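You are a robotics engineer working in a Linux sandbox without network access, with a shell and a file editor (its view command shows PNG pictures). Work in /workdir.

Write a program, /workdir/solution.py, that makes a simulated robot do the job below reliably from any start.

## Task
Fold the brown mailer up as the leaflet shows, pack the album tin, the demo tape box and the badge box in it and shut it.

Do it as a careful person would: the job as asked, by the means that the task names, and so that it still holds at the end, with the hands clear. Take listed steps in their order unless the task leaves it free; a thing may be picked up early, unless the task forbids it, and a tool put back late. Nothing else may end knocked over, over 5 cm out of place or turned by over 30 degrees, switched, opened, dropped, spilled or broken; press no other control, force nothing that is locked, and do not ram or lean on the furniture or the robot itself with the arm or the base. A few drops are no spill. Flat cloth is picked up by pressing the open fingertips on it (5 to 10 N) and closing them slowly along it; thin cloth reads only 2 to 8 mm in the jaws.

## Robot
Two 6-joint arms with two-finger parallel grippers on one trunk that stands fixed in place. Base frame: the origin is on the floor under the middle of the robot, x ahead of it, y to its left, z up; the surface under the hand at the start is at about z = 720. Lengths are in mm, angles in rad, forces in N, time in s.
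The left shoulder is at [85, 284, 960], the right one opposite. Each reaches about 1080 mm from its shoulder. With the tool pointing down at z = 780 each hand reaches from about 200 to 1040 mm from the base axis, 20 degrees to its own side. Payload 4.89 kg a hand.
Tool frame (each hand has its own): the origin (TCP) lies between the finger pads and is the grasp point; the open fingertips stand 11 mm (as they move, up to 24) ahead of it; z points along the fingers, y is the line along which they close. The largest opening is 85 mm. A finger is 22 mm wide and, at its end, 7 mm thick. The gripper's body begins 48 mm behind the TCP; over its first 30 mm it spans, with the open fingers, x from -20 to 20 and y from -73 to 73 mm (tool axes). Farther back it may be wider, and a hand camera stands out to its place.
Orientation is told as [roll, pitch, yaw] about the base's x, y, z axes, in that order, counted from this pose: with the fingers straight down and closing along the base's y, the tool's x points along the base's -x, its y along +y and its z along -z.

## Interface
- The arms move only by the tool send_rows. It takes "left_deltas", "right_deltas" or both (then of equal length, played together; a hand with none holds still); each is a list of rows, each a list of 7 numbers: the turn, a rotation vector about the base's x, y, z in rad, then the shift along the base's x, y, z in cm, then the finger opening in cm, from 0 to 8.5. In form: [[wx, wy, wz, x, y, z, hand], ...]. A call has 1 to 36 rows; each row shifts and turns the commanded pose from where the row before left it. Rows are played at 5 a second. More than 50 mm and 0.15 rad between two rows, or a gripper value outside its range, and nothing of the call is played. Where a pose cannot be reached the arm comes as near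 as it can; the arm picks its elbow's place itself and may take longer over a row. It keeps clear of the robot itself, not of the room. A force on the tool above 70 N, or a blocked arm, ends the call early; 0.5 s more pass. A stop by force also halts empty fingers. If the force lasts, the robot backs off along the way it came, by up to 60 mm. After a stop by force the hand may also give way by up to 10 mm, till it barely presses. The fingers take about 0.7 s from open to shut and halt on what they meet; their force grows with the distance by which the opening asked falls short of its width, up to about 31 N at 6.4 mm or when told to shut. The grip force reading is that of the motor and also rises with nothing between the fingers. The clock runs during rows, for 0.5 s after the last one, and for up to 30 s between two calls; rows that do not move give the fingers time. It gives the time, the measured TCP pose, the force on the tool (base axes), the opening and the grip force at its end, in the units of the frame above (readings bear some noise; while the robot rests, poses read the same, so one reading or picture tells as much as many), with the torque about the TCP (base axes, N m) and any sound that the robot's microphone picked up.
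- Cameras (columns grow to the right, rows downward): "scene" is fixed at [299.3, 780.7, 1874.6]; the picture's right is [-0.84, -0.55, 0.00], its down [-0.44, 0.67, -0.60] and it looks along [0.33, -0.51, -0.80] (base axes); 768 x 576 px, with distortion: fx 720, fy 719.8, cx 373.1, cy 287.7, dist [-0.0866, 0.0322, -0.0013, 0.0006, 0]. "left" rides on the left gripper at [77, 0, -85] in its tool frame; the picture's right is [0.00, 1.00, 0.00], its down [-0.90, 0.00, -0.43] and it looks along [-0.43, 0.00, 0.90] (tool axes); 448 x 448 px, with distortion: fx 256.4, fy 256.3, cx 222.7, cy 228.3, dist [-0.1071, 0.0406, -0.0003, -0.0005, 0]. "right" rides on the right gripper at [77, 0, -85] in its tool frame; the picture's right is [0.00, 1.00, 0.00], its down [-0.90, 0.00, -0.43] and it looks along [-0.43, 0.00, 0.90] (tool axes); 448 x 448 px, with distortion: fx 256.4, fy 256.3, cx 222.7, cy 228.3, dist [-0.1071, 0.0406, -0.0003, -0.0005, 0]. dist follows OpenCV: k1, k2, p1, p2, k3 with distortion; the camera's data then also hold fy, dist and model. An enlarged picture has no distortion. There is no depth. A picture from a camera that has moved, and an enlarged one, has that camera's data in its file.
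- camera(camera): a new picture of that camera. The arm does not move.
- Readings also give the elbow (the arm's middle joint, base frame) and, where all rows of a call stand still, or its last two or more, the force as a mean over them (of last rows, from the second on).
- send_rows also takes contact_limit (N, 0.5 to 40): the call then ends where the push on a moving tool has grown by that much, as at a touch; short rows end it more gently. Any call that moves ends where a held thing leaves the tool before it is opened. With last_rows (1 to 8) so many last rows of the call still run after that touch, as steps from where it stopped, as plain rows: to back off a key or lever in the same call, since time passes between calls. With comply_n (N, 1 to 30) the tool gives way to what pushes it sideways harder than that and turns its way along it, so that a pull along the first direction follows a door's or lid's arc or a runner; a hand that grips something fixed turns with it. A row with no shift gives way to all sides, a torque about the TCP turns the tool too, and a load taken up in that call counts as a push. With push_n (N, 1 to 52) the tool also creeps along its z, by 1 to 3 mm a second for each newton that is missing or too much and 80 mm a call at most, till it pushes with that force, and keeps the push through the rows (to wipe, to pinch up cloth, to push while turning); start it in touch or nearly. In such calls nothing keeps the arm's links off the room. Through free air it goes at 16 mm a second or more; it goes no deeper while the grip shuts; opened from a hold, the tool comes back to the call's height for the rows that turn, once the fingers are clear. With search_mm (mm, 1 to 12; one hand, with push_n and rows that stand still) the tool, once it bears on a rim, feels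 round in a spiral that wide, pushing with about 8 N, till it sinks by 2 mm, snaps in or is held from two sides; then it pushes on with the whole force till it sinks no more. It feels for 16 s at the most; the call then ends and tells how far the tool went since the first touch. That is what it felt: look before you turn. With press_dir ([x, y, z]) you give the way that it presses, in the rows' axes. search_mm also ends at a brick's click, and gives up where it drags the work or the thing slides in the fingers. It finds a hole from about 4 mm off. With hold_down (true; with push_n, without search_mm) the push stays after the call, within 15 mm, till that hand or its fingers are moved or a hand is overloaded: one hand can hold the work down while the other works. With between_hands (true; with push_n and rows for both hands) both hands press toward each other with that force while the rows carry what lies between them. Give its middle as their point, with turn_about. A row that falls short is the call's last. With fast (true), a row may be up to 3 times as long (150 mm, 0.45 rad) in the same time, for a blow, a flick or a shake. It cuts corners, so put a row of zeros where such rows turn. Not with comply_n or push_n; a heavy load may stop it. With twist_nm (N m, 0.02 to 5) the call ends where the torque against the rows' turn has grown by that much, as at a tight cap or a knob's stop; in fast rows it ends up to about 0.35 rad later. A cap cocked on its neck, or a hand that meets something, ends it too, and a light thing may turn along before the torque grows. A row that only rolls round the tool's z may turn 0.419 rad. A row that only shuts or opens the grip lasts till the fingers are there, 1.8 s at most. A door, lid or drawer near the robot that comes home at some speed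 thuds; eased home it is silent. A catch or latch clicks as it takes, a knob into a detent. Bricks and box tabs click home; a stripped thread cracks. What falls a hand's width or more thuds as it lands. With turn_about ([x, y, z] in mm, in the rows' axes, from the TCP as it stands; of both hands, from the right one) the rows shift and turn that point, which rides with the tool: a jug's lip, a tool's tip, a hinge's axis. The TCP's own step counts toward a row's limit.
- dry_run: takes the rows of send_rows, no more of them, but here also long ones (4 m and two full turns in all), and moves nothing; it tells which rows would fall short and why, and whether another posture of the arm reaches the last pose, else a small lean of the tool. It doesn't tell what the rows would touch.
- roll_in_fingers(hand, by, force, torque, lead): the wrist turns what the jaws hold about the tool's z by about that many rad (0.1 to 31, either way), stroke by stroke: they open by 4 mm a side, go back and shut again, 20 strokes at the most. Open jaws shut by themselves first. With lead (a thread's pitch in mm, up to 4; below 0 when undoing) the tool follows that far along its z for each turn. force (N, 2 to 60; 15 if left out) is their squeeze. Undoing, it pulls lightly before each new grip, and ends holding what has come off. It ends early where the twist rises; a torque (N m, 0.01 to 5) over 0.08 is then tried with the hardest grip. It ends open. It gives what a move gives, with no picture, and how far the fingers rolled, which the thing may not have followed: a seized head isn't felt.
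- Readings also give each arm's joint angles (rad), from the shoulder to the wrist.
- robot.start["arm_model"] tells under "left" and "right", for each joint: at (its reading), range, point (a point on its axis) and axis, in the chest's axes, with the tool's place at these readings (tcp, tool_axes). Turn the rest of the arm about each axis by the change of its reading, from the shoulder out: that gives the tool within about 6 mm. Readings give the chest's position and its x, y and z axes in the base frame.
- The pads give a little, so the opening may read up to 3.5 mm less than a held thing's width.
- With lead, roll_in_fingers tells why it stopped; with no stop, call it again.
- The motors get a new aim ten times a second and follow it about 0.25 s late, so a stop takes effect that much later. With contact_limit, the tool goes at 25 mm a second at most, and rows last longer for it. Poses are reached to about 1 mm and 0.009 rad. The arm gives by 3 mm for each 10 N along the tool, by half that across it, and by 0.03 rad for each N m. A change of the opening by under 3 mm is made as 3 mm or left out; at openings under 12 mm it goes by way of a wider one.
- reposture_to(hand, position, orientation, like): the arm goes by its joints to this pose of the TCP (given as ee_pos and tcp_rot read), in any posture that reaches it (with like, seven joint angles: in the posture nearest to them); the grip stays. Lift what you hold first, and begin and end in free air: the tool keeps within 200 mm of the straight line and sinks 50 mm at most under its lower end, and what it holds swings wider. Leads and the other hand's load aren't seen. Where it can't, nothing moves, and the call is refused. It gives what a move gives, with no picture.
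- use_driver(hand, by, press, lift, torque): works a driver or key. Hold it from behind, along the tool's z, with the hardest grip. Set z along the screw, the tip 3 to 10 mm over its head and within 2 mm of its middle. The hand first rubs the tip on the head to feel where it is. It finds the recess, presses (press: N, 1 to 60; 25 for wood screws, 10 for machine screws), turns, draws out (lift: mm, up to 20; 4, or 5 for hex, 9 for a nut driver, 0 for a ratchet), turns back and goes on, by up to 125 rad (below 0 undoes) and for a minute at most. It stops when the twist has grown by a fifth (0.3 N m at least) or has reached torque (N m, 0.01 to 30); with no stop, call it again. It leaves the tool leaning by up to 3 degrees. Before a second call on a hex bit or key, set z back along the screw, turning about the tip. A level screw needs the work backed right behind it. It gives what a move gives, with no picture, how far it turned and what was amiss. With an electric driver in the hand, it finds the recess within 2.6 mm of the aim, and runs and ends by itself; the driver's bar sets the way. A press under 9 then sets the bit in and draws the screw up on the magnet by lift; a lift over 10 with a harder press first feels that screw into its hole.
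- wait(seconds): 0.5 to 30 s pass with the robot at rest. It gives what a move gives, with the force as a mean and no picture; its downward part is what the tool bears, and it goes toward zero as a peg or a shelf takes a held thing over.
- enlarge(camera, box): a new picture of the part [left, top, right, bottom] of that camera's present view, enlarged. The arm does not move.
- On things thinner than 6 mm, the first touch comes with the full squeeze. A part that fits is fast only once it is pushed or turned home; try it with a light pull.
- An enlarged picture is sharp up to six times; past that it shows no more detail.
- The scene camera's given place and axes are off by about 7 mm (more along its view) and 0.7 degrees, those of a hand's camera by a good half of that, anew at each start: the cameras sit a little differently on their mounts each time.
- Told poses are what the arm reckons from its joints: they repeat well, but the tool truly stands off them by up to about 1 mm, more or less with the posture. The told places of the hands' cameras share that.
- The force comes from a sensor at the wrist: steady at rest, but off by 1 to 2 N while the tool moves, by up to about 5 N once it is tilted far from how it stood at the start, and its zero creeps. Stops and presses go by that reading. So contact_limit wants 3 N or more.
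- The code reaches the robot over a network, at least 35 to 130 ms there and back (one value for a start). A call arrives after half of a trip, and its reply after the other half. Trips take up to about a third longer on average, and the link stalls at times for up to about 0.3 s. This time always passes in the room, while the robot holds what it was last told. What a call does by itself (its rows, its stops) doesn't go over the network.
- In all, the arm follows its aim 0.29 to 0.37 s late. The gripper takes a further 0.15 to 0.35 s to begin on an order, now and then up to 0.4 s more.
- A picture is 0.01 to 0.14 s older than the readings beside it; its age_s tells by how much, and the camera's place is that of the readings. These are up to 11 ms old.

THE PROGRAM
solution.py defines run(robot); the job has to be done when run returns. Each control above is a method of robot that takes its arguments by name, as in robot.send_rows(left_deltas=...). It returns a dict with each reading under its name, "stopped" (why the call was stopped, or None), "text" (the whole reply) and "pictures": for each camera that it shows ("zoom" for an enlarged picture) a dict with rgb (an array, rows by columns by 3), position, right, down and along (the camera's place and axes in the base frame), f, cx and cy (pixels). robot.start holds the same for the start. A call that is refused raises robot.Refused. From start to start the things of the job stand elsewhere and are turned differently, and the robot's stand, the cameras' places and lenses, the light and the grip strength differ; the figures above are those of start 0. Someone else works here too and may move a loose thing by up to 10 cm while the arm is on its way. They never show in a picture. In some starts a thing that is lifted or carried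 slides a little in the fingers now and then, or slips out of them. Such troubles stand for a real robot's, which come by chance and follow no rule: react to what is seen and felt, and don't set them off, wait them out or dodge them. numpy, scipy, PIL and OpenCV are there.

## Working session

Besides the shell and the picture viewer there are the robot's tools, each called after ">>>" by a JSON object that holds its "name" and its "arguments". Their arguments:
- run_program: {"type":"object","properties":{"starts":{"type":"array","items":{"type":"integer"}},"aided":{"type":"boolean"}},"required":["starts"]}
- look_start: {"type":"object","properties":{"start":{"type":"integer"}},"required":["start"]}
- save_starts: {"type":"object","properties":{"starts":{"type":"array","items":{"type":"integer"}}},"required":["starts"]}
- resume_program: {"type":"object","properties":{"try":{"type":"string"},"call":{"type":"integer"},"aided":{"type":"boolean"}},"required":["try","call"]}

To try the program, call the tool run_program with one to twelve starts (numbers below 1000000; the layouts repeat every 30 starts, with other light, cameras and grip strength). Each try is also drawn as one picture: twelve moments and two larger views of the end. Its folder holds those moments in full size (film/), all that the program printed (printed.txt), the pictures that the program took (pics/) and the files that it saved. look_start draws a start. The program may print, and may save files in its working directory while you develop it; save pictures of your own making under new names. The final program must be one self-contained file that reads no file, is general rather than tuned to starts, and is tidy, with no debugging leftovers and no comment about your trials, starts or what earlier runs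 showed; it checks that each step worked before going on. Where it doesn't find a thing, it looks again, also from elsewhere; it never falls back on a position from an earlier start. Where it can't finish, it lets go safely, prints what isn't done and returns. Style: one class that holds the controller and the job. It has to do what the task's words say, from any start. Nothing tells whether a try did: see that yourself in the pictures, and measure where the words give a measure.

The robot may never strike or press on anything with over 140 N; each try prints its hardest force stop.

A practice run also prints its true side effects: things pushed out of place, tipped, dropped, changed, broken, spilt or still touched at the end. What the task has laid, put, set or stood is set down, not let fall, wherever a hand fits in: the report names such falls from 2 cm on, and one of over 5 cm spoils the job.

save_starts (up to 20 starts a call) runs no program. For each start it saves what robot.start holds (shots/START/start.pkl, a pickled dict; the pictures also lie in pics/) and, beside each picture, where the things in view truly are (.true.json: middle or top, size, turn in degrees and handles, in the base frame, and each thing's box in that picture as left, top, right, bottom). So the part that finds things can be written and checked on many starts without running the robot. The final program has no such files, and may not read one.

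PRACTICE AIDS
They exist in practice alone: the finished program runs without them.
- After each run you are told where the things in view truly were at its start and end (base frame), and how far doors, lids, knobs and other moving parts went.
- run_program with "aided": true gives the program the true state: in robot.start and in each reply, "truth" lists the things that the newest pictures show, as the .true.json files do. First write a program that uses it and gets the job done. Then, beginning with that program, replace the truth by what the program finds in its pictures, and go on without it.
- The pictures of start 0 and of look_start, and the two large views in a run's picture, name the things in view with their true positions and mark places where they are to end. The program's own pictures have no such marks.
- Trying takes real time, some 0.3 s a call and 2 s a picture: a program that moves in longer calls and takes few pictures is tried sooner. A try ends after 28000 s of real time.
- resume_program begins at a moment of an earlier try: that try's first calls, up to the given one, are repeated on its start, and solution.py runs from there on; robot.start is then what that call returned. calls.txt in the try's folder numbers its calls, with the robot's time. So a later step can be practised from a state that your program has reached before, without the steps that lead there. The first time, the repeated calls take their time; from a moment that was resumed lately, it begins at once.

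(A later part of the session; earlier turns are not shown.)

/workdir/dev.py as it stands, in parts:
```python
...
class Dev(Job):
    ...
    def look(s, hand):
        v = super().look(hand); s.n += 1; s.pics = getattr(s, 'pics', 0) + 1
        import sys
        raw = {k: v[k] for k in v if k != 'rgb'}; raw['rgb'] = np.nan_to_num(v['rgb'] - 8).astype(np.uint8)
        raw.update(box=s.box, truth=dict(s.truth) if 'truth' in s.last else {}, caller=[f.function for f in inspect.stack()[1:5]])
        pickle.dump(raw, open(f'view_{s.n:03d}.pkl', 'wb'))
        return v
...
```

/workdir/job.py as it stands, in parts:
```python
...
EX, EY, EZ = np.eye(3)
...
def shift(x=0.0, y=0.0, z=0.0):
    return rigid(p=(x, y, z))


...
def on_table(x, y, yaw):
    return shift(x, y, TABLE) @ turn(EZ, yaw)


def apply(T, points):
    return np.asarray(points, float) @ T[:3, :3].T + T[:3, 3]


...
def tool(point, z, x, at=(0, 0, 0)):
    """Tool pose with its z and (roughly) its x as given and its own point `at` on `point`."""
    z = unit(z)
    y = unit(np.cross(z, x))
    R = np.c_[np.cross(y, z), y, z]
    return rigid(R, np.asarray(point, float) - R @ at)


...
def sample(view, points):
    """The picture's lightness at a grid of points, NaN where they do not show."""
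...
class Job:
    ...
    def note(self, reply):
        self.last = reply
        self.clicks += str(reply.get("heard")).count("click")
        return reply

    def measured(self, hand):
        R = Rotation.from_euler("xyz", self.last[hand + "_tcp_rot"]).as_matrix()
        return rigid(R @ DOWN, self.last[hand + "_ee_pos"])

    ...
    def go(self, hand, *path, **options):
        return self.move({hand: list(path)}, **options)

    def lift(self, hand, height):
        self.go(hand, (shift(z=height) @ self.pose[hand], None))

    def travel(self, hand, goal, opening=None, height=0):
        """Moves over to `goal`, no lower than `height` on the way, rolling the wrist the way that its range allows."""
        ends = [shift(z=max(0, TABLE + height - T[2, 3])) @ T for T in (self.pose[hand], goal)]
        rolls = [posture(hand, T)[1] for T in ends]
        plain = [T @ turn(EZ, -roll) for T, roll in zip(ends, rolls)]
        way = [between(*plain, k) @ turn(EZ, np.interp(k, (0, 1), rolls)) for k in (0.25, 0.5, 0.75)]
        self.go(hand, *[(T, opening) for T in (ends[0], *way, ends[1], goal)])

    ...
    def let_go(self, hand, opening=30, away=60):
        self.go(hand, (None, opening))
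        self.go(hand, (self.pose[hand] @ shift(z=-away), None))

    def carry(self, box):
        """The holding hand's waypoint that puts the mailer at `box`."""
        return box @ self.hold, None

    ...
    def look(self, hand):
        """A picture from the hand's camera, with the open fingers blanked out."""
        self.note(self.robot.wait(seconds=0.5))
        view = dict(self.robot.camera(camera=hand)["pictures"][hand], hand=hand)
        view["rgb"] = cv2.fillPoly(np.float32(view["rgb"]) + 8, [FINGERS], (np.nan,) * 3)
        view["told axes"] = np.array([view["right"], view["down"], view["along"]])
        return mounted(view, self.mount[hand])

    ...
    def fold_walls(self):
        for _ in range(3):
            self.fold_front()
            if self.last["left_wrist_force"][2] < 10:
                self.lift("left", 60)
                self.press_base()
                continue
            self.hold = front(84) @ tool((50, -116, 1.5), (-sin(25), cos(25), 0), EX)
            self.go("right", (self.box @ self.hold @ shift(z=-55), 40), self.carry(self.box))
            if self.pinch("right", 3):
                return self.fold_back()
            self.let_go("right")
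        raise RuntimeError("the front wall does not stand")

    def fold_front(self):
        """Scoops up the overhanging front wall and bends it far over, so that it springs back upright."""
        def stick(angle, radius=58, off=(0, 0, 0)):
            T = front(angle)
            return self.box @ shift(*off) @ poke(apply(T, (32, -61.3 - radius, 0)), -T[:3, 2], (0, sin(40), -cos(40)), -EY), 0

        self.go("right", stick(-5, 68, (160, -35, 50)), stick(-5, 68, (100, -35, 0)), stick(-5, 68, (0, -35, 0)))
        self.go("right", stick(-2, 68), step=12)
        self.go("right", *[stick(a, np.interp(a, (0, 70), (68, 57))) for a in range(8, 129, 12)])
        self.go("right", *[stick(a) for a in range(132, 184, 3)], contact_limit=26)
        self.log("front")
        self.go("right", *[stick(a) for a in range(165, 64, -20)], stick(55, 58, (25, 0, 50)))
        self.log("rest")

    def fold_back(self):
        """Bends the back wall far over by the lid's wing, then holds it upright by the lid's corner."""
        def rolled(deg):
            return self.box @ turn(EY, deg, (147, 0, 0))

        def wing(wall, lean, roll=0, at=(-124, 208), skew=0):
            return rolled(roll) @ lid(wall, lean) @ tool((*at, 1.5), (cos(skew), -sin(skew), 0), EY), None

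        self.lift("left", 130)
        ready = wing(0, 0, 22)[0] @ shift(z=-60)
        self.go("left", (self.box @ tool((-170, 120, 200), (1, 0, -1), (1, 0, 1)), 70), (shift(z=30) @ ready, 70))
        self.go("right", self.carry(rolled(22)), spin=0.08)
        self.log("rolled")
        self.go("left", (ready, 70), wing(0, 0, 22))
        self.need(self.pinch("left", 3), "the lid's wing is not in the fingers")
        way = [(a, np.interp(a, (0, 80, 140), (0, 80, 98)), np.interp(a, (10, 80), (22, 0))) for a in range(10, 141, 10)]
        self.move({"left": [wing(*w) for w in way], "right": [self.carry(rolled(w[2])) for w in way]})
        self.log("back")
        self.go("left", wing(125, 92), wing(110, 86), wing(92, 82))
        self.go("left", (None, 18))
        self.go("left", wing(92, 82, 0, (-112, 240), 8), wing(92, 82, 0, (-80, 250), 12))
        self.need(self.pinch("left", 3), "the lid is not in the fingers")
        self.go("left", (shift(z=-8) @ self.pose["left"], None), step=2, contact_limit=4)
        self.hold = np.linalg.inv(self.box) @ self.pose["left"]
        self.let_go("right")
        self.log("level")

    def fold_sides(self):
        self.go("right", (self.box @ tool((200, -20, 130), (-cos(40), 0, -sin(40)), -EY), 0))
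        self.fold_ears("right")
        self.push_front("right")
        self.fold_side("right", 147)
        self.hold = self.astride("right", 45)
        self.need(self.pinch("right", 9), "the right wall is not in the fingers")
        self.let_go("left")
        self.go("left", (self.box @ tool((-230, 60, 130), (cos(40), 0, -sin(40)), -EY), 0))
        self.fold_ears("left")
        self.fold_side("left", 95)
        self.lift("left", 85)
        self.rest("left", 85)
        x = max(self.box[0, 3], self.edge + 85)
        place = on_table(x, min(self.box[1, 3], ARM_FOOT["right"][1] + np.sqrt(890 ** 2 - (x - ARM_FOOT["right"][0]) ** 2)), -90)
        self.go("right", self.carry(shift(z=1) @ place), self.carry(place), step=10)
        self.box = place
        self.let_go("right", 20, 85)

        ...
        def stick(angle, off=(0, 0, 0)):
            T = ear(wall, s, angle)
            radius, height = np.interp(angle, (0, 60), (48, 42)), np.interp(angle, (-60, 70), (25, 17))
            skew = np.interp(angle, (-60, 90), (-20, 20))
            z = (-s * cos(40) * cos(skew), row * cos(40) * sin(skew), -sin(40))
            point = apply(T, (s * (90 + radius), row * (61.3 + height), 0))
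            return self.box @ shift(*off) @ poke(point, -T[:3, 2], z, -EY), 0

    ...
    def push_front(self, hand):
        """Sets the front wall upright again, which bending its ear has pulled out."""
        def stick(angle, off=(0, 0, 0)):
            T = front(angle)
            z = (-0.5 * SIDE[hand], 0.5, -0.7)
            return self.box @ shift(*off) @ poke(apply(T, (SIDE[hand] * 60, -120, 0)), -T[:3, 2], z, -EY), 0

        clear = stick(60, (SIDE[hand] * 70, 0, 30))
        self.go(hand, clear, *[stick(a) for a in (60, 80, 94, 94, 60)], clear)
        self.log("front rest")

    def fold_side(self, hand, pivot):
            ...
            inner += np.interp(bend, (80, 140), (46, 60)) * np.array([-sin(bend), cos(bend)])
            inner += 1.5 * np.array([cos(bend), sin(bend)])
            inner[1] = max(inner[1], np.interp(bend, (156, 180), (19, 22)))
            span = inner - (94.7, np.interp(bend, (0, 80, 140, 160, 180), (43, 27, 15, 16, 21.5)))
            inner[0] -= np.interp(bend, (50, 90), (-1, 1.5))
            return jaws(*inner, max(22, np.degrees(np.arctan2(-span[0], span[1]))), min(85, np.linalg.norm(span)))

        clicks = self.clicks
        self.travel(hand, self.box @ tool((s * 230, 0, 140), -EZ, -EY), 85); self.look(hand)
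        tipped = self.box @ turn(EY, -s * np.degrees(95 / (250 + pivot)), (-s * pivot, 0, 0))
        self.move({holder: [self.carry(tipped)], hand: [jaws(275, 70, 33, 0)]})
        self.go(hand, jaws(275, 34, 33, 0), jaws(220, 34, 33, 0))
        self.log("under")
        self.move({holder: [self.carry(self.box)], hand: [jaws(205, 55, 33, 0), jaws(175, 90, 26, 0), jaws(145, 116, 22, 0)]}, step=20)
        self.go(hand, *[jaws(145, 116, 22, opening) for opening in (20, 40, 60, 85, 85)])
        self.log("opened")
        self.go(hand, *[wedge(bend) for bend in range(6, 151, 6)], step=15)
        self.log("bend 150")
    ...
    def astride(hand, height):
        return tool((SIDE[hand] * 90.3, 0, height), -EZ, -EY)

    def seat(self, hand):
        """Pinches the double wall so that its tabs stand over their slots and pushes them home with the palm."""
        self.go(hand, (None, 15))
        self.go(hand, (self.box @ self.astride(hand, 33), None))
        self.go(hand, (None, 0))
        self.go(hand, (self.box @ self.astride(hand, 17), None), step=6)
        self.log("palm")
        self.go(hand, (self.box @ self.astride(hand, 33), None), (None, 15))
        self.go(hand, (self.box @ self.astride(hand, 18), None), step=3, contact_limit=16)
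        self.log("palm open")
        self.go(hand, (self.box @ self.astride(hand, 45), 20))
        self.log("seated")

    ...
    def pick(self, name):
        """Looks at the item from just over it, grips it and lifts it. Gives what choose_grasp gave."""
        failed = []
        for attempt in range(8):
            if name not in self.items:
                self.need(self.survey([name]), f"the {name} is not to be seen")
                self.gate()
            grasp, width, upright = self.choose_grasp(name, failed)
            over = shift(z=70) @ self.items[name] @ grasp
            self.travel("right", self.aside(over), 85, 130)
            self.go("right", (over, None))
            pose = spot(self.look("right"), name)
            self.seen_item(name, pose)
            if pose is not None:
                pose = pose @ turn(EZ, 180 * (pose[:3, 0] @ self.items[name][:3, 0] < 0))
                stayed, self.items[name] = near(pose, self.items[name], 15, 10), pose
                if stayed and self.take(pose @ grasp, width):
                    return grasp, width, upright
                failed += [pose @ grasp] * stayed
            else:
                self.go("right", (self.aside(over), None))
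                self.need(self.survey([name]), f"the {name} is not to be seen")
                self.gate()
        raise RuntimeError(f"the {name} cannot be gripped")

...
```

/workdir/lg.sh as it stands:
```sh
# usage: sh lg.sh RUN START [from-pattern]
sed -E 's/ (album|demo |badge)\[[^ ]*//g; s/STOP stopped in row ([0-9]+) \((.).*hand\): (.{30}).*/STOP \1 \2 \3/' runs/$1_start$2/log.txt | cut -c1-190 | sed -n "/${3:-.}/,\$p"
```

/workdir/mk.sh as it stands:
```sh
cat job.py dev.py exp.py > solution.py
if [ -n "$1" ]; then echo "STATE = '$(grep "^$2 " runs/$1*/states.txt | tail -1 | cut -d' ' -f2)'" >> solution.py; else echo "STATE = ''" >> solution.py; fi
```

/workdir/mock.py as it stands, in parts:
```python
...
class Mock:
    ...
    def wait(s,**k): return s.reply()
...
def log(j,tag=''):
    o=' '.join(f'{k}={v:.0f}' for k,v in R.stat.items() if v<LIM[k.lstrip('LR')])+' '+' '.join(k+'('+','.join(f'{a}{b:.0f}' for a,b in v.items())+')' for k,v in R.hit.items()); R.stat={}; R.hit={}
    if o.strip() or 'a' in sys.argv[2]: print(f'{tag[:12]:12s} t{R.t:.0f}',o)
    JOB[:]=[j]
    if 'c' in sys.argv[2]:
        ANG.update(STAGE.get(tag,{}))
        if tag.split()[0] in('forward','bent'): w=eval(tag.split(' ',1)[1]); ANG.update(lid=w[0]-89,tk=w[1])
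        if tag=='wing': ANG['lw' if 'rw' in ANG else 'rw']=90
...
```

```bash
cd /workdir
python3 - <<'E'
s=open('job.py').read()
def rep(a,b):
    global s
    assert s.count(a)==1,(s.count(a),a)
    s=s.replace(a,b)
rep('''    def lift(self, hand, height):
        self.go(hand, (shift(z=height) @ self.pose[hand], None))
''','''    def fly(self, hand, *path):
        """A move that ends in free air, where the reading tells the commanded pose again, which every touch upsets."""
        self.go(hand, *path, (None, None), (None, None))
        self.pose[hand] = self.measured(hand)

    def lift(self, hand, height):
        self.fly(hand, (shift(z=height) @ self.pose[hand], None))
''')
rep("self.go(hand, *[(T, opening) for T in (ends[0], *way, ends[1], goal)])","self.fly(hand, *[(T, opening) for T in (ends[0], *way, ends[1], goal)])")
rep("self.go(hand, (self.pose[hand] @ shift(z=-away), None))","self.fly(hand, (self.pose[hand] @ shift(z=-away), None))")
rep('''        self.note(self.robot.wait(seconds=0.5))
        view = dict(''','''        view = dict(''')
rep('''            self.go("right", (over, None))
            pose = spot''','''            self.fly("right", (over, None))
            pose = spot''')
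rep('''            self.fold_front()
            if self.last["left_wrist_force"][2] < 10:
''','''            if not self.fold_front():
''')
rep('''            self.go("right", (self.box @ self.hold @ shift(z=-55), 40), self.carry(self.box))
''','''            self.fly("right", (self.box @ self.hold @ shift(z=-55), 40))
            self.go("right", self.carry(self.box))
''')
rep('''so that it springs back upright."""''','''so that it springs back upright. Tells whether it did."""''')
rep('''        self.go("right", stick(-5, 68, (160''','''        self.fly("right", stick(-5, 68, (160''')
rep('''        self.go("right", *[stick(a) for a in range(132, 184, 3)], contact_limit=26)
''','''        stopped = self.go("right", *[stick(a) for a in (*range(132, 184, 3), 183)], contact_limit=40)
''')
rep('''        self.log("rest")
''','''        self.log("rest")
        return not stopped
''')
rep('''        self.go("left", (self.box @ tool((-170, 120, 200)''','''        self.fly("left", (self.box @ tool((-170, 120, 200)''')
rep('''        self.go("right", (self.box @ tool((200, -20, 130)''','''        self.fly("right", (self.box @ tool((200, -20, 130)''')
rep('''        self.go("left", (self.box @ tool((-230, 60, 130)''','''        self.fly("left", (self.box @ tool((-230, 60, 130)''')
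rep('''        self.go(hand, clear, *[stick(a)''','''        self.fly(hand, clear, *[stick(a)''')
rep('''        self.go(hand, (self.box @ self.astride(hand, 45), 20))''','''        self.fly(hand, (self.box @ self.astride(hand, 45), 20))''')
rep('''self.travel(hand, self.box @ tool((s * 230, 0, 140), -EZ, -EY), 85); self.look(hand)
''','''self.travel(hand, self.box @ tool((s * 230, 0, 140), -EZ, -EY), 85); self.look(hand)
''')
open('job.py','w').write(s)
s=open('dev.py').read()
rep("v = super().look(hand); s.n += 1;","v = super().look(hand); s.n += 1;")
open('dev.py','w').write(s)
E
grep -n "self.look(" job.py; sh mk.sh; python3 mock.py 2 x
```

```text
393:        return self.look(hand)
562:        pose = self.match([self.look("right")], BLANK, self.box)
703:        self.travel(hand, self.box @ tool((s * 230, 0, 140), -EZ, -EY), 85); self.look(hand)
825:            pose = spot(self.look("right"), name)
front        t92 Rz=-16 grip=15 
The mailer is folded, packed and shut.
box [677. 221.] t 454
```

>>> {"name": "run_program", "arguments": {"starts": [2,4,5,1], "aided": true}}

```text
start 2: the program ran to its end; ended at 569 s after 234 calls; force stops 0; side effects: none; picture: runs/042_start2/film.png
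truly, at the start (base frame, mm): brown mailer middle [718.0, 122.0, 721.0], turned -77.0 degrees; album tin middle [668.0, -172.0, 728.0], turned 34.0 degrees; brown mailer inside top [722.0, 123.0, 723.0], turned -77.0 degrees; demo tape box middle [915.0, -23.0, 728.0], turned 175.0 degrees; badge box middle [886.0, -139.0, 728.0], turned 17.0 degrees; brown mailer left front ear middle [598.0, 216.0, 721.0], turned to -0.0 degrees (shut 90.0, open 0.0); brown mailer front wall middle [622.0, 101.0, 721.0], turned to 0.0 degrees (shut 90.0, open 0.0); brown mailer left outer wall middle [690.0, 249.0, 721.0], turned to 0.0 degrees (shut 90.0, open 0.0); red-dot key middle [728.0, -255.0, 730.0], turned -87.0 degrees; brown mailer left wall top middle [681.0, 288.0, 721.0], turned to 0.0 degrees (shut 90.0, open 0.0); brown mailer left inner wall middle [672.0, 326.0, 721.0], turned to 0.0 degrees (shut 90.0, open 0.0); brown mailer right front ear middle [649.0, -14.0, 721.0], turned to -0.0 degrees (shut 90.0, open 0.0); black-dot key middle [723.0, -320.0, 730.0], turned -92.0 degrees; sharp key middle [693.0, -400.0, 736.0], turned -87.0 degrees; brown mailer right inner wall middle [763.0, -82.0, 721.0], turned to 0.0 degrees (shut 90.0, open 0.0); brown mailer right wall top middle [755.0, -44.0, 721.0], turned to 0.0 degrees (shut 90.0, open 0.0)
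truly, at the end (base frame, mm): brown mailer right wall top middle [700.0, 125.0, 795.0], turned to 84.0 degrees (shut 90.0, open 0.0); brown mailer right front ear middle [666.0, 125.0, 757.0], turned to 89.6 degrees (shut 90.0, open 0.0); brown mailer right outer wall middle [700.0, 121.0, 758.0], turned to 89.7 degrees (shut 90.0, open 0.0); brown mailer right lid wing middle [701.0, 133.0, 766.0], turned to 90.9 degrees (shut 90.0, open 0.0); brown mailer right inner wall middle [700.0, 129.0, 759.0], turned to 95.4 degrees (shut 90.0, open 0.0); brown mailer lid middle [702.0, 215.0, 794.0], turned to 90.0 degrees (shut 90.0, open 0.0); brown mailer left wall top middle [702.0, 305.0, 795.0], turned to 89.5 degrees (shut 90.0, open 0.0); brown mailer back wall middle [762.0, 214.0, 758.0], turned to 90.9 degrees (shut 90.0, open 0.0); brown mailer left lid wing middle [703.0, 297.0, 766.0], turned to 90.5 degrees (shut 90.0, open 0.0); brown mailer left inner wall middle [702.0, 301.0, 759.0], turned to 89.9 degrees (shut 90.0, open 0.0); brown mailer tuck flap middle [642.0, 216.0, 760.0], turned to 89.6 degrees (shut 90.0, open 0.0); brown mailer left outer wall middle [702.0, 308.0, 758.0], turned to 89.6 degrees (shut 90.0, open 0.0); brown mailer front wall middle [639.0, 216.0, 758.0], turned to 89.4 degrees (shut 90.0, open 0.0); brown mailer left front ear middle [668.0, 306.0, 757.0], turned to 89.5 degrees (shut 90.0, open 0.0); red-dot key middle [728.0, -255.0, 730.0], turned -87.0 degrees; black-dot key middle [723.0, -320.0, 730.0], turned -92.0 degrees
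truly, parts that move: brown mailer left front ear turns from 90 (shut) to 0 (open) degrees: -0 at the start, -78.8 to 166.7 on the way, 89.5 at the end; brown mailer front wall turns from 90 (shut) to 0 (open) degrees: 0 at the start, 0 to 161.9 on the way, 89.4 at the end; brown mailer left outer wall turns from 90 (shut) to 0 (open) degrees: 0 at the start, 0 to 90.3 on the way, 89.6 at the end; brown mailer left wall top turns from 90 (shut) to 0 (open) degrees: 0 at the start, 0 to 99.5 on the way, 89.5 at the end; brown mailer left inner wall turns from 90 (shut) to 0 (open) degrees: 0 at the start, 0 to 108.7 on the way, 89.9 at the end; brown mailer right front ear turns from 90 (shut) to 0 (open) degrees: -0 at the start, -78.8 to 158.1 on the way, 89.6 at the end; brown mailer right inner wall turns from 90 (shut) to 0 (open) degrees: 0 at the start, 0 to 110.4 on the way, 95.4 at the end; brown mailer right wall top turns from 90 (shut) to 0 (open) degrees: 0 at the start, 0 to 91.2 on the way, 84 at the end
The mailer is folded, packed and shut.

start 4: the program ran to its end; ended at 119 s after 45 calls; force stops 1, the hardest at 70 N; side effects: none; picture: runs/042_start4/film.png
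truly, at the start (base frame, mm): brown mailer middle [765.0, 160.0, 721.0], turned -5.0 degrees; album tin middle [691.0, -99.0, 728.0], turned 98.0 degrees; brown mailer inside top [766.0, 164.0, 723.0], turned -5.0 degrees; demo tape box middle [591.0, -99.0, 728.0], turned 79.0 degrees; badge box middle [718.0, -232.0, 728.0], turned -16.0 degrees; brown mailer left lid wing middle [675.0, 364.0, 721.0], turned to 0.0 degrees (shut 90.0, open 0.0); brown mailer left back ear middle [658.0, 267.0, 721.0], turned to 0.0 degrees (shut 90.0, open 0.0); red-dot key middle [678.0, -305.0, 730.0], turned -87.0 degrees; black-dot key middle [673.0, -370.0, 730.0], turned -92.0 degrees; brown mailer lid middle [784.0, 354.0, 721.0], turned to -0.0 degrees (shut 90.0, open 0.0); brown mailer back wall middle [775.0, 258.0, 721.0], turned to -0.0 degrees (shut 90.0, open 0.0); purple-dot key middle [848.0, -305.0, 730.0], turned -88.0 degrees; brown mailer tuck flap middle [793.0, 446.0, 721.0], turned to -0.0 degrees (shut 90.0, open 0.0); yellow-dot key middle [848.0, -370.0, 730.0], turned -93.0 degrees; sharp key middle [643.0, -450.0, 736.0], turned -87.0 degrees; brown mailer left outer wall middle [636.0, 172.0, 721.0], turned to -0.0 degrees (shut 90.0, open 0.0)
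truly, at the end (base frame, mm): brown mailer middle [636.0, 260.0, 722.0], turned -65.0 degrees; album tin middle [691.0, -99.0, 728.0], turned 98.0 degrees; brown mailer inside top [640.0, 261.0, 723.0], turned -65.0 degrees; demo tape box middle [591.0, -99.0, 728.0], turned 79.0 degrees; brown mailer left back ear middle [675.0, 407.0, 722.0], turned to 0.5 degrees (shut 90.0, open 0.0); brown mailer right front ear middle [598.0, 112.0, 722.0], turned to -0.0 degrees (shut 90.0, open 0.0); brown mailer left wall top middle [565.0, 414.0, 722.0], turned to 0.0 degrees (shut 90.0, open 0.0); brown mailer right wall top middle [707.0, 105.0, 721.0], turned to 0.0 degrees (shut 90.0, open 0.0); brown mailer left outer wall middle [582.0, 378.0, 722.0], turned to -0.0 degrees (shut 90.0, open 0.0); brown mailer right outer wall middle [691.0, 142.0, 722.0], turned to -0.0 degrees (shut 90.0, open 0.0); brown mailer right inner wall middle [724.0, 70.0, 722.0], turned to 0.0 degrees (shut 90.0, open 0.0); brown mailer left inner wall middle [548.0, 450.0, 722.0], turned to 0.0 degrees (shut 90.0, open 0.0); brown mailer left lid wing middle [767.0, 441.0, 722.0], turned to 0.0 degrees (shut 90.0, open 0.0); brown mailer back wall middle [725.0, 301.0, 722.0], turned to -0.0 degrees (shut 90.0, open 0.0); brown mailer front wall middle [547.0, 219.0, 722.0], turned to -0.0 degrees (shut 90.0, open 0.0); brown mailer left front ear middle [499.0, 326.0, 722.0], turned to 0.0 degrees (shut 90.0, open 0.0)
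truly, parts that move: brown mailer left lid wing turns from 90 (shut) to 0 (open) degrees: 0 at the start, 0 to 0 on the way, 0 at the end; brown mailer left back ear turns from 90 (shut) to 0 (open) degrees: 0 at the start, 0 to 0.5 on the way, 0.5 at the end; brown mailer lid turns from 90 (shut) to 0 (open) degrees: -0 at the start, -0 to -0 on the way, 0 at the end; brown mailer back wall turns from 90 (shut) to 0 (open) degrees: -0 at the start, -0 to -0 on the way, -0 at the end; brown mailer tuck flap turns from 90 (shut) to 0 (open) degrees: -0 at the start, -0 to -0 on the way, 0 at the end; brown mailer left outer wall turns from 90 (shut) to 0 (open) degrees: -0 at the start, -0 to -0 on the way, -0 at the end; brown mailer left wall top turns from 90 (shut) to 0 (open) degrees: 0 at the start, 0 to 0 on the way, 0 at the end; brown mailer left inner wall turns from 90 (shut) to 0 (open) degrees: 0 at the start, 0 to 0 on the way, 0 at the end
Stopped: stopped in row 16 (left hand): the force on the tool passed its limit at 70 N (the readings are from after the stop); the commanded pose is now the measured one. Not done: laying the blank ready, the front and back walls, the side walls, packing, the lid's flap and wings, shutting the lid.

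start 5: the program ran to its end; ended at 578 s after 248 calls; force stops 0; side effects: none; picture: runs/042_start5/film.png
truly, at the start (base frame, mm): brown mailer middle [655.0, 257.0, 721.0], turned -76.0 degrees; album tin middle [661.0, -116.0, 728.0], turned -106.0 degrees; brown mailer inside top [659.0, 258.0, 723.0], turned -76.0 degrees; demo tape box middle [912.0, -58.0, 728.0], turned 14.0 degrees; badge box middle [881.0, 108.0, 728.0], turned 65.0 degrees; red-dot key middle [678.0, -205.0, 730.0], turned -87.0 degrees; brown mailer left inner wall middle [603.0, 460.0, 721.0], turned to 0.0 degrees (shut 90.0, open 0.0); brown mailer left wall top middle [612.0, 422.0, 721.0], turned to 0.0 degrees (shut 90.0, open 0.0); black-dot key middle [673.0, -270.0, 730.0], turned -92.0 degrees; brown mailer left outer wall middle [622.0, 383.0, 721.0], turned to 0.0 degrees (shut 90.0, open 0.0); brown mailer right inner wall middle [707.0, 55.0, 721.0], turned to 0.0 degrees (shut 90.0, open 0.0); brown mailer left back ear middle [719.0, 395.0, 721.0], turned to 0.0 degrees (shut 90.0, open 0.0); brown mailer right front ear middle [591.0, 119.0, 721.0], turned to -0.0 degrees (shut 90.0, open 0.0); brown mailer right wall top middle [697.0, 93.0, 721.0], turned to 0.0 degrees (shut 90.0, open 0.0); brown mailer left front ear middle [532.0, 347.0, 721.0], turned to -0.0 degrees (shut 90.0, open 0.0); brown mailer right outer wall middle [687.0, 131.0, 721.0], turned to 0.0 degrees (shut 90.0, open 0.0)
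truly, at the end (base frame, mm): brown mailer right wall top middle [651.0, 160.0, 795.0], turned to 83.0 degrees (shut 90.0, open 0.0); brown mailer right front ear middle [616.0, 161.0, 757.0], turned to 89.6 degrees (shut 90.0, open 0.0); brown mailer right outer wall middle [651.0, 156.0, 758.0], turned to 89.7 degrees (shut 90.0, open 0.0); brown mailer right lid wing middle [652.0, 168.0, 766.0], turned to 91.1 degrees (shut 90.0, open 0.0); brown mailer right inner wall middle [651.0, 164.0, 759.0], turned to 96.4 degrees (shut 90.0, open 0.0); brown mailer lid middle [653.0, 250.0, 793.0], turned to 90.1 degrees (shut 90.0, open 0.0); brown mailer left wall top middle [655.0, 340.0, 795.0], turned to 89.1 degrees (shut 90.0, open 0.0); brown mailer back wall middle [714.0, 249.0, 758.0], turned to 90.9 degrees (shut 90.0, open 0.0); brown mailer left lid wing middle [655.0, 332.0, 766.0], turned to 90.5 degrees (shut 90.0, open 0.0); brown mailer left inner wall middle [655.0, 336.0, 759.0], turned to 90.3 degrees (shut 90.0, open 0.0); brown mailer tuck flap middle [594.0, 251.0, 759.0], turned to 89.5 degrees (shut 90.0, open 0.0); brown mailer front wall middle [591.0, 251.0, 758.0], turned to 89.3 degrees (shut 90.0, open 0.0); brown mailer left outer wall middle [655.0, 343.0, 758.0], turned to 89.6 degrees (shut 90.0, open 0.0); red-dot key middle [678.0, -205.0, 730.0], turned -87.0 degrees; black-dot key middle [673.0, -270.0, 730.0], turned -92.0 degrees; purple-dot key middle [848.0, -205.0, 730.0], turned -88.0 degrees
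truly, parts that move: brown mailer left inner wall turns from 90 (shut) to 0 (open) degrees: 0 at the start, 0 to 108 on the way, 90.3 at the end; brown mailer left wall top turns from 90 (shut) to 0 (open) degrees: 0 at the start, 0 to 99.6 on the way, 89.1 at the end; brown mailer left outer wall turns from 90 (shut) to 0 (open) degrees: 0 at the start, 0 to 90.3 on the way, 89.6 at the end; brown mailer right inner wall turns from 90 (shut) to 0 (open) degrees: 0 at the start, 0 to 109.7 on the way, 96.4 at the end; brown mailer left back ear turns from 90 (shut) to 0 (open) degrees: 0 at the start, -1.7 to 169.6 on the way, 89.6 at the end; brown mailer right front ear turns from 90 (shut) to 0 (open) degrees: -0 at the start, -78.8 to 158.9 on the way, 89.6 at the end; brown mailer right wall top turns from 90 (shut) to 0 (open) degrees: 0 at the start, 0 to 91.3 on the way, 83 at the end; brown mailer left front ear turns from 90 (shut) to 0 (open) degrees: -0 at the start, -78.8 to 166.1 on the way, 89.5 at the end
The mailer is folded, packed and shut.

start 1: the program ran to its end; ended at 530 s after 220 calls; force stops 0; side effects: none; picture: runs/042_start1/film.png
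truly, at the start (base frame, mm): brown mailer middle [702.0, 146.0, 721.0], turned -74.0 degrees; album tin middle [628.0, -320.0, 728.0], turned 76.0 degrees; brown mailer inside top [706.0, 147.0, 723.0], turned -74.0 degrees; demo tape box middle [833.0, -222.0, 728.0], turned 51.0 degrees; badge box middle [653.0, -194.0, 728.0], turned 57.0 degrees; brown mailer left front ear middle [577.0, 232.0, 721.0], turned to -0.0 degrees (shut 90.0, open 0.0); red-dot key middle [678.0, -405.0, 730.0], turned -87.0 degrees; brown mailer front wall middle [608.0, 118.0, 721.0], turned to 0.0 degrees (shut 90.0, open 0.0); black-dot key middle [673.0, -470.0, 730.0], turned -92.0 degrees; brown mailer left outer wall middle [666.0, 270.0, 721.0], turned to 0.0 degrees (shut 90.0, open 0.0); brown mailer left wall top middle [655.0, 309.0, 721.0], turned to 0.0 degrees (shut 90.0, open 0.0); brown mailer left inner wall middle [644.0, 346.0, 721.0], turned to 0.0 degrees (shut 90.0, open 0.0); purple-dot key middle [848.0, -405.0, 730.0], turned -88.0 degrees; sharp key middle [643.0, -550.0, 736.0], turned -87.0 degrees; yellow-dot key middle [848.0, -470.0, 730.0], turned -93.0 degrees; brown mailer right front ear middle [642.0, 6.0, 721.0], turned to -0.0 degrees (shut 90.0, open 0.0)
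truly, at the end (base frame, mm): brown mailer middle [651.0, 253.0, 721.0], turned -91.0 degrees; brown mailer right wall top middle [649.0, 163.0, 795.0], turned to 85.7 degrees (shut 90.0, open 0.0); brown mailer right front ear middle [615.0, 164.0, 757.0], turned to 89.5 degrees (shut 90.0, open 0.0); brown mailer right outer wall middle [649.0, 159.0, 758.0], turned to 89.6 degrees (shut 90.0, open 0.0); brown mailer right lid wing middle [650.0, 171.0, 766.0], turned to 90.9 degrees (shut 90.0, open 0.0); brown mailer right inner wall middle [649.0, 166.0, 759.0], turned to 93.7 degrees (shut 90.0, open 0.0); brown mailer lid middle [651.0, 253.0, 794.0], turned to 89.8 degrees (shut 90.0, open 0.0); brown mailer left wall top middle [653.0, 343.0, 795.0], turned to 88.5 degrees (shut 90.0, open 0.0); brown mailer back wall middle [712.0, 251.0, 758.0], turned to 90.9 degrees (shut 90.0, open 0.0); brown mailer left lid wing middle [653.0, 335.0, 766.0], turned to 90.4 degrees (shut 90.0, open 0.0); brown mailer left inner wall middle [653.0, 339.0, 759.0], turned to 90.9 degrees (shut 90.0, open 0.0); brown mailer tuck flap middle [592.0, 254.0, 760.0], turned to 89.9 degrees (shut 90.0, open 0.0); brown mailer front wall middle [589.0, 254.0, 758.0], turned to 89.2 degrees (shut 90.0, open 0.0); brown mailer left outer wall middle [653.0, 346.0, 758.0], turned to 89.6 degrees (shut 90.0, open 0.0); trackball ball middle [952.0, -195.0, 744.0], turned -4.0 degrees; odds dish middle [952.0, -195.0, 729.0], turned 7.0 degrees
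truly, parts that move: brown mailer left front ear turns from 90 (shut) to 0 (open) degrees: -0 at the start, -78.8 to 164.5 on the way, 89.5 at the end; brown mailer front wall turns from 90 (shut) to 0 (open) degrees: 0 at the start, 0 to 161.9 on the way, 89.2 at the end; brown mailer left outer wall turns from 90 (shut) to 0 (open) degrees: 0 at the start, 0 to 90.3 on the way, 89.6 at the end; brown mailer left wall top turns from 90 (shut) to 0 (open) degrees: 0 at the start, 0 to 99.6 on the way, 88.5 at the end; brown mailer left inner wall turns from 90 (shut) to 0 (open) degrees: 0 at the start, 0 to 106.4 on the way, 90.9 at the end; brown mailer right front ear turns from 90 (shut) to 0 (open) degrees: -0 at the start, -78.8 to 158.7 on the way, 89.5 at the end; brown mailer left back ear turns from 90 (shut) to 0 (open) degrees: 0 at the start, -1.4 to 172 on the way, 89.6 at the end; brown mailer back wall turns from 90 (shut) to 0 (open) degrees: -0 at the start, -0 to 136.2 on the way, 90.9 at the end
The mailer is folded, packed and shut.
```

```bash
cd /workdir; cp job.py job_042.py; sh lg.sh 042 4; echo; sh lg.sh 042 2 "pressed" | grep -v STOP
```

```text
   see #3 [764. 160.] [344]/[412] err[0.7,-0.3] -0.3
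   see #15 [765. 161.] [219, 310, 293, 244, 272]/[309, 419, 417, 291, 363] [-0.   0.1 -0.2  2.2  1.1  6.1  0.5 -0.  -0.1  1.8 -4.9 10. ] err[-0.2,-1.2] 0.1
   STOP 8 r the force on the tool changed 
#20 edge 548 t56 M[-0,-1,1],-5,0
   see #23 [765. 162.] [321]/[419] err[-0.1,-1.6] 0.1
   see #27 [766. 161.] [97, 97]/[144, 136] err[-0.6,-0.6] -0.1
#29 caged t78 LF[1,3,4] RF[-1,-2,2] M[-1,-1,1],-5,0
#30 slid t86 LF[-2,3,5] Lerr2 M[-0,0,2],-36,0
   see #34 [636. 256.] [258]/[392] err[0.6,-1.2] -0.4
   see #38 [635. 256.] [71, 83]/[142, 135] err[1.5,-0.3] 0.4
#40 caged t110 LF[-2,1,2] RF[2,-2,3] M[1,-0,2],-36,0
   STOP 16 l the force on the tool passed i

#38 pressed t110 LF[1,-3,18] M[-1,0,1],-90,0
   see #39 [663. 252.] [156]/[178] err[0.8,3.9] -0.6
#43 front t122 LF[1,5,19] Lerr2 RF[9,-16,32] Rerr17 M[-1,2,1],-90,0 F=162 rfe=-79 lfe=-79
#44 rest t124 LF[2,3,19] Lerr2 RF[-1,3,-0] M[-1,2,1],-90,0 rfe=-39 F=87 lfe=-39
#47 pinch right 3.2 26.9 t131 LF[2,3,19] Lerr2 RF[-1,3,1] M[-1,2,1],-90,0 F=84
#50 rolled t140 M[10,1,57],-89,22 Ro=10 Rt=5 Ri=4 rbe=1
#52 pinch left 2.7 26.7 t144 LF[-1,-2,-1] M[10,0,57],-89,22
#53 back t149 LF[-2,-2,8] Lerr3 RF[2,-3,-0] M[-2,-1,2],-89,0 lid=-38 rw=1 lbe=-2 Ro=-1 B=137 rbe=-2
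#57 pinch left 2.7 26.7 t156 LF[0,-2,-2] M[-2,0,3],-89,1 F=85 lid=-10 Ro=-0 B=90 Rt=1 lbe=-1
#60 level t160 M[-3,-1,2],-89,0 F=84 B=91
#62 ear t168 M[-3,-3,2],-89,0 rbe=169 B=89 lid=-7 Ri=1
#63 ear rest t170 RF[-2,0,2] M[-3,-3,2],-89,0 rbe=87
#64 ear t175 LF[-1,-2,-1] M[-4,-5,2],-90,0 rfe=158 F=78
#65 ear rest t177 LF[0,-2,-1] RF[-3,-1,1] M[-3,-5,2],-89,0 rfe=82
#66 front rest t181 RF[-2,2,1] M[-3,-2,2],-89,0 lid=-9 F=87 B=90
#70 under t190 LF[2,-2,4] Lerr2 RF[-2,-1,2] M[-9,-3,37],-89,13
#72 opened t195 LF[-1,-2,-1] RF[-3,-1,3] M[-3,-3,2],-90,0 Ri=5 Rt=5 Ro=63 lid=-7 rfe=85 B=89
#74 bend 150 t203 LF[-0,-2,-2] M[-2,-3,2],-90,0 Ro=90 Ri=60 rbe=90 Rt=90 rfe=90 F=84
#75 bend 160 t204 LF[-0,-2,-2] M[-2,-3,2],-90,0 Ri=69 Rt=91
#76 bend 170 t207 LF[1,-2,-2] M[-2,-3,2],-90,0 Ri=85 Rt=83
#77 bend 180 t209 LF[1,-3,-0] Lerr2 RF[-2,1,-2] M[-1,-3,2],-90,0 Ri=110 Rt=70 lid=-9 B=90
#78 pinch right 10.0 28.9 t211 LF[3,-3,-0] Lerr2 RF[-3,1,-2] Rw10.0 M[-1,-4,2],-89,0 Ri=109 Rt=71
#82 palm t217 LF[2,-2,-4] Lerr2 RF[3,-9,28] Rerr16 Rw9.2 M[-1,-2,2],-89,0 Ri=103 Rt=77
   | heard: click, click
#84 palm open t221 LF[-1,-2,-3] RF[1,-1,2] M[-2,-2,2],-89,0 Ri=93 Rt=86 F=88
#85 seated t222 M[-2,-2,2],-89,0
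#86 pinch right 9.5 31.9 t224 LF[1,-3,-2] Lerr2 RF[-3,1,-0] Rw9.5 M[0,-2,2],-89,0 Ri=94
#90 ear t235 LF[-2,-3,-2] Rw9.2 M[1,-2,2],-90,0 lbe=171 Lt=1
#91 ear rest t237 LF[-1,-2,-2] Rw9.2 M[1,-3,2],-89,0 Li=1 lbe=88
#92 ear t242 Rw9.2 M[1,-3,2],-89,0 lfe=167
#93 ear rest t244 Rw9.2 M[0,-3,2],-89,0 lfe=86
#97 under t252 LF[-1,-3,-2] Rw9.2 M[5,-2,28],-89,15
#99 opened t256 LF[-2,-2,-1] Rw9.2 M[0,-3,2],-89,0 Li=5 Lt=5 Lo=64 lfe=87
#100 bend 150 t263 LF[-2,-1,3] RF[3,0,-1] Rw9.2 M[1,-2,2],-89,0 Li=50 Lo=90 Lt=99 lbe=90 lfe=90
#101 bend 160 t264 LF[-2,-0,2] RF[3,0,-1] Rw9.2 M[1,-3,2],-89,0 Li=61
#102 bend 170 t267 Lw21.9 Rw9.2 M[0,-2,2],-89,0 Li=83 Lo=89 Lt=84
#103 bend 180 t269 Rw9.2 M[0,-2,3],-89,0 Li=109 Lt=69
#104 pinch left 9.5 31.7 t270 Lw9.5 Rw9.2 M[1,-2,3],-89,1 Lt=72
   | heard: click, click
#108 palm t276 LF[3,-9,35] Lerr15 Lw9.2 RF[-3,2,-2] Rw9.2 M[0,-3,2],-90,1 Li=100 Lt=81
#110 palm open t280 Rw9.2 M[0,-2,2],-90,1 Li=90 Lt=90
#111 seated t281 Rw9.2 M[0,-2,2],-89,0
   item #120 album tin (array([ 668., -171.]), 'err[-0.4,-1.4] -0.9')
#123 pinch right 53.2 31.1 t306 Rw53.2 M[0,-2,1],-90,0
#124 lifted t308 Rw53.2 M[0,-2,1],-90,0
   see #127 [693. 214.] [131]/[152] err[-1.0,-12.2] -0.9
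#131 set t325 Rw53.2 M[0,0,1],-90,0 F=89
   see #136 [681. 214.] [130]/[152] err[-1.0,-0.4] -0.7
#136 inside [-0.  6.  0.] t336 M[0,0,1],-90,0 Rt=85 lid=-12
#136 packed t336 M[0,0,1],-90,0
   item #139 badge box (array([ 886., -138.]), 'err[-0.5,-0.7] -0.7')
#142 pinch right 45.2 31.3 t347 Rw45.2 M[0,0,1],-90,0
#143 lifted t349 Rw45.2 M[0,0,1],-90,0
   see #146 [681. 214.] [135]/[152] err[-1.1,-0.3] -0.6
#150 set t365 Rw45.2 M[0,0,1],-90,0
   see #155 [728. 213.] [77]/[152] err[0.3,-46.6] 2.9
#155 inside [0. 4. 0.] t376 M[0,0,1],-90,0
#155 packed t376 M[0,0,1],-90,0
   item #158 demo tape box (array([917., -22.]), 'err[1.5,0.8] -0.8')
#161 pinch right 55.3 31.6 t388 Rw55.3 M[0,0,1],-90,0
#162 lifted t390 Rw55.3 M[0,0,1],-90,0
#166 set t398 Rw55.3 M[0,0,1],-90,0
   item #171 demo tape box (array([669.,  16.]), 'err[1.4,0.5] -1.0')
#174 pinch right 55.3 31.8 t412 Rw55.3 M[0,0,1],-90,0
#175 lifted t414 Rw55.3 M[0,0,1],-90,0
   see #178 [728. 213.] [71]/[152] err[0.5,-47.5] 3.5
#182 set t430 Rw55.3 M[0,0,1],-90,0
   see #187 [681. 214.] [130]/[152] err[-1.1,-0.3] -0.6
#187 inside [0. 4. 0.] t440 M[0,0,1],-90,0
#187 packed t440 M[0,0,1],-90,0
#191 pinch right 9.5 31.4 t451 Rw9.5 M[0,0,2],-90,0
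#194 pinch left 2.7 26.5 t458 Rw9.5 M[0,0,2],-90,0 tk=6
#195 flap rest t462 LF[-1,-3,2] Rw9.5 M[0,0,2],-90,0 tk=55 Ri=95 lid=-16
#200 wing t476 LF[-4,0,0] RF[1,-4,4] Rerr2 M[0,6,2],-90,1 rw=172 tk=53 lid=-12 Rt=84
#201 wing rest t478 LF[-2,-3,2] RF[-4,0,1] M[0,6,1],-90,0 rw=91
   see #205 [697. 214.] [140]/[152] err[-0.8,-9.5] -0.9
#209 pinch right 2.7 26.5 t501 RF[-1,3,2] M[0,2,2],-90,0 lid=-14
#211 wing t509 LF[-3,-6,0] RF[0,4,2] M[0,13,1],-90,0 lw=172 tk=48 lid=-9
#212 wing rest t511 LF[-1,-3,-3] RF[-2,3,4] M[0,13,1],-90,0 lw=91
   see #218 [708. 215.] [129]/[152] err[-0.6,-9.0] -1.0
#220 forward (128,56) t536 M[0,0,1],-90,0 tk=56 lid=36
#224 bent (141,114) t548 LF[-1,-5,2] Lerr2 RF[-2,1,2] M[0,2,2],-90,0 tk=111 lid=53
#225 bent (157,108) t551 LF[-1,-4,1] RF[-2,0,2] M[0,2,1],-90,0 tk=105 lid=66
#228 left t556 LF[-1,-2,-1] RF[-1,0,3] M[0,3,1],-91,0 lid=68
#229 lowered t558 LF[-1,-2,-1] RF[-1,0,3] M[0,2,1],-91,0 lid=85 tk=94
#230 pressed [665.9, 150.2, 816.7] t560 LF[-1,-2,-1] RF[-2,-1,3] M[0,2,1],-91,0 lid=90 tk=90
#231 shut t562 LF[-1,-2,-1] M[0,2,1],-91,0
#234 end t569 M[0,2,1],-91,0
```

```bash
cd /workdir; for k in 5 1; do sh lg.sh 042 $k "seated" | grep -E "see #|item|inside|heard: t|left the|bend 150|wing rest|bent|pressed" | cut -c1-110; echo; done; cat > views.py <<'E'
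import glob,pickle,cv2,numpy as np,job as m
def load(f):
    v=pickle.load(open(f,'rb')); v['raw']=v['rgb']; v['rgb']=cv2.fillPoly(np.float32(v['rgb'])+8,[m.FINGERS],(np.nan,)*3); v['file']=f
    t=v['truth'].get('brown mailer'); v['true']=m.on_table(*t['centre'][:2],t['yaw']) if t else None
    return v
def views(pat,caller):
    return [v for v in map(load,sorted(glob.glob(f'runs/{pat}/view_*.pkl'))) if caller in v['caller'][:2]]
def top(v,T,h,x=(-130,130),y=(-100,100),k=2):
    X,Y=np.meshgrid(np.arange(x[0],x[1],1/k),np.arange(y[1],y[0],-1/k)); P=m.apply(T,np.dstack([X,Y,np.full(X.shape,h)]))
    return np.nan_to_num(np.dstack([m.sample(dict(v,rgb=v['rgb'][...,[c]*3]),P) for c in (2,1,0)])).clip(0,255).astype(np.uint8)
def mont(ims,cols,name='tmp/m.png'):
    ims=list(ims); ims+=[ims[0]*0]*(-len(ims)%cols); cv2.imwrite(name,np.vstack([np.hstack(ims[i:i+cols]) for i in range(0,len(ims),cols)]))
E
python3 - <<'E'
from views import *
V=views('042_start[125]','find_box'); print(len(V),[v['file'][-18:-4] for v in V])
mont([top(v,v['true'],74,k=1.6) for v in (V[0],V[5],V[8],V[9],V[12],V[15],V[19],V[25],V[-2])],3)
E
```

```text
   STOP 28 l the held thing left the tool; 
#100 bend 150 t248 LF[-1,-1,2] Rw9.4 M[0,-3,2],-89,0 Li=47 Lo=90 Lt=100 lbe=90 lfe=90
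   item #120 album tin (array([ 661., -113.]), 'err[-2.3,-1.1] 1.3')
   see #127 [643. 252.] [130]/[152] err[0.9,-0.5] 1.1
   see #136 [644. 252.] [129]/[152] err[0.8,-0.7] 1.2
#136 inside [-0.  5.  0.] t320 M[0,0,1],-90,0 lid=-12
   item #139 demo tape box (array([913., -57.]), 'err[-1.1,-0.6] 1.3')
   item #152 demo tape box (array([635.,  51.]), 'err[-1.7,0.0] 1.4')
   see #159 [644. 252.] [130]/[152] err[0.8,-0.8] 1.2
   see #168 [644. 252.] [128]/[152] err[0.9,-0.8] 1.1
#168 inside [-1.  5.  0.] t382 M[0,0,1],-90,0
   item #171 badge box (array([881., 111.]), 'err[-2.2,-1.3] 0.5')
   item #184 badge box (array([632.,  51.]), 'err[-1.4,-1.0] -0.2')
   see #191 [644. 252.] [129]/[152] err[1.0,-0.6] 1.2
   see #200 [644. 252.] [127]/[152] err[0.9,-0.8] 1.1
#200 inside [-1.  5.  0.] t450 M[0,0,1],-90,0
#214 wing rest t488 M[2,1,1],-90,0 tk=54 lid=-15 rw=91
   see #218 [657. 250.] [125]/[152] err[1.4,-12.5] 0.3
#225 wing rest t519 RF[1,2,2] M[-1,7,1],-90,0 lid=-12 lw=91
   see #231 [652. 251.] [146]/[152] err[1.1,-0.5] 0.7
#237 bent (141,114) t556 LF[-0,-2,2] M[0,1,1],-91,0 tk=111 lid=52
#238 bent (157,108) t559 M[0,1,1],-91,0 tk=106 B=91 lid=65
   STOP 9 l the held thing left the tool; 
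#244 pressed [618.1, 185.2, 816.8] t569 M[0,2,1],-91,0 lid=90 tk=90

#99 bend 150 t252 LF[-3,1,5] Lerr2 RF[4,-0,-0] Rerr2 Rw9.2 M[1,-3,2],-89,0 Li=48 Lo=90 Lt=100 lbe=90 lfe=90
   item #119 album tin (array([ 628., -319.]), 'err[-1.2,-0.7] 0.2')
   see #126 [654. 252.] [119]/[152] err[0.1,-11.9] 0.9
   see #135 [653. 252.] [131]/[152] err[0.3,-11.3] 0.9
#135 inside [-2.  6.  0.] t323 M[0,0,1],-90,0 lid=-12
   item #138 demo tape box (array([ 834., -220.]), 'err[-2.3,-0.5] 0.3')
   see #145 [643. 252.] [130]/[152] err[0.1,-0.7] 0.5
   see #154 [643. 252.] [129]/[152] err[0.2,-0.9] 0.4
#154 inside [-1.  4.  0.] t363 M[0,0,1],-90,0
   item #157 badge box (array([ 653., -193.]), 'err[-1.0,-0.3] -0.3')
   see #164 [643. 252.] [132]/[152] err[0.1,-0.9] 0.6
   see #173 [654. 252.] [117]/[152] err[0.3,-12.2] 0.3
#173 inside [-1.  6.  0.] t402 M[0,0,1],-90,0
#187 wing rest t440 LF[-5,-1,4] M[0,1,2],-90,0 lid=-15 rw=91
   see #191 [656. 252.] [107]/[152] err[0.1,-13.1] 1.2
#198 wing rest t472 LF[-1,-2,2] RF[3,3,3] M[-1,6,1],-90,0 lid=-12 lw=91 B=90
   see #204 [651. 253.] [135]/[152] err[0.5,-1.5] 0.6
#210 bent (141,114) t510 LF[-1,-4,3] Lerr2 RF[1,4,-1] Rerr2 M[0,3,1],-91,0 tk=108 lid=53
#211 bent (157,108) t512 LF[-3,-0,4] Lerr2 RF[1,3,-1] M[0,2,1],-91,0 tk=105 lid=65
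#216 pressed [616.1, 187.2, 817.2] t521 LF[-3,-1,1] M[0,2,1],-91,0 lid=90 tk=90

24 ['tart1/view_126', 'tart1/view_135', 'tart1/view_145', 'tart1/view_154', 'tart1/view_164', 'tart1/view_173', 'tart1/view_191', 'tart1/view_204', 'tart2/view_127', 'tart2/view_136', 'tart2/view_146', 'tart2/view_155', 'tart2/view_178', 'tart2/view_187', 'tart2/view_205', 'tart2/view_218', 'tart5/view_127', 'tart5/view_136', 'tart5/view_159', 'tart5/view_168', 'tart5/view_191', 'tart5/view_200', 'tart5/view_218', 'tart5/view_231']Traceback (most recent call last):
  File "<stdin>", line 3, in <module>
IndexError: list index out of range
```

View /workdir/tmp/m.png

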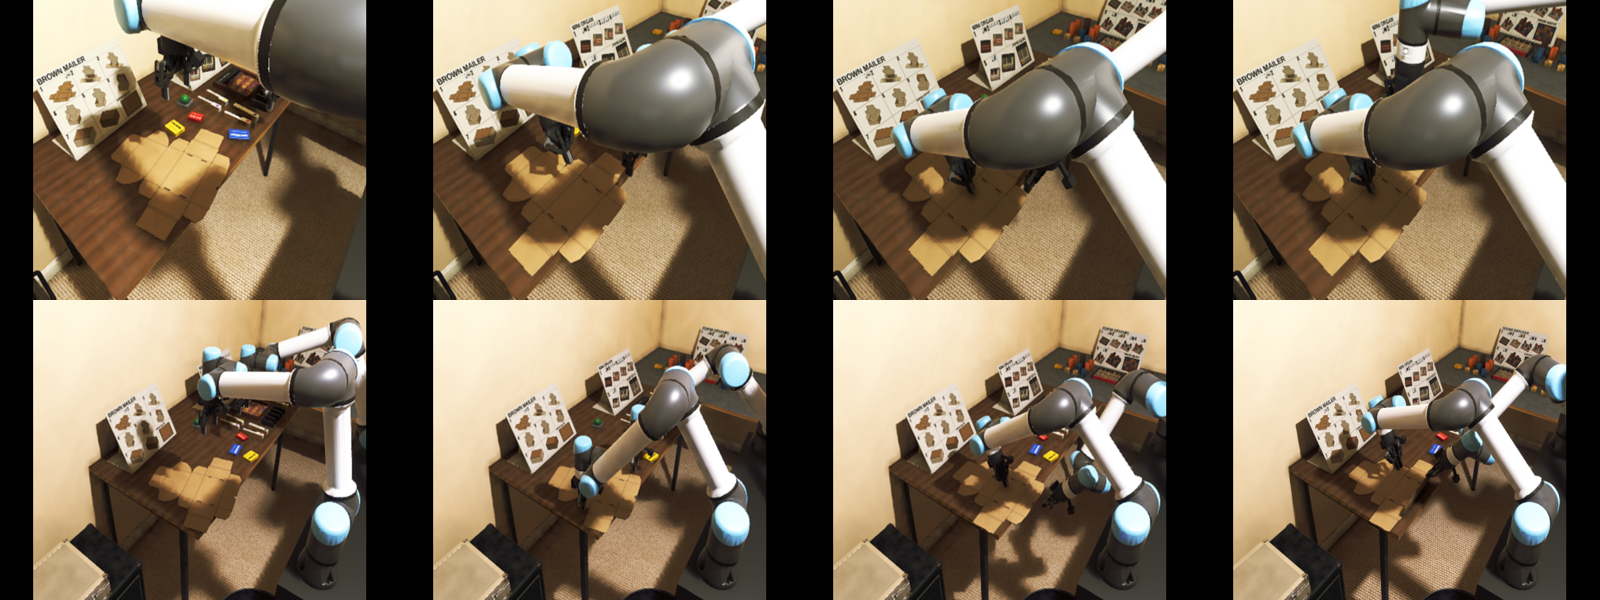

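```bash
cd /workdir; python3 - <<'E'
from views import *
V=views('042_start[125]','find_box')
mont([top(v,v['true'],74,y=(-100,110),k=1.6) for v in (V[0],V[3],V[6],V[8],V[11],V[15],V[16],V[22],V[23])],3)
E
```

```text
(no output)
```

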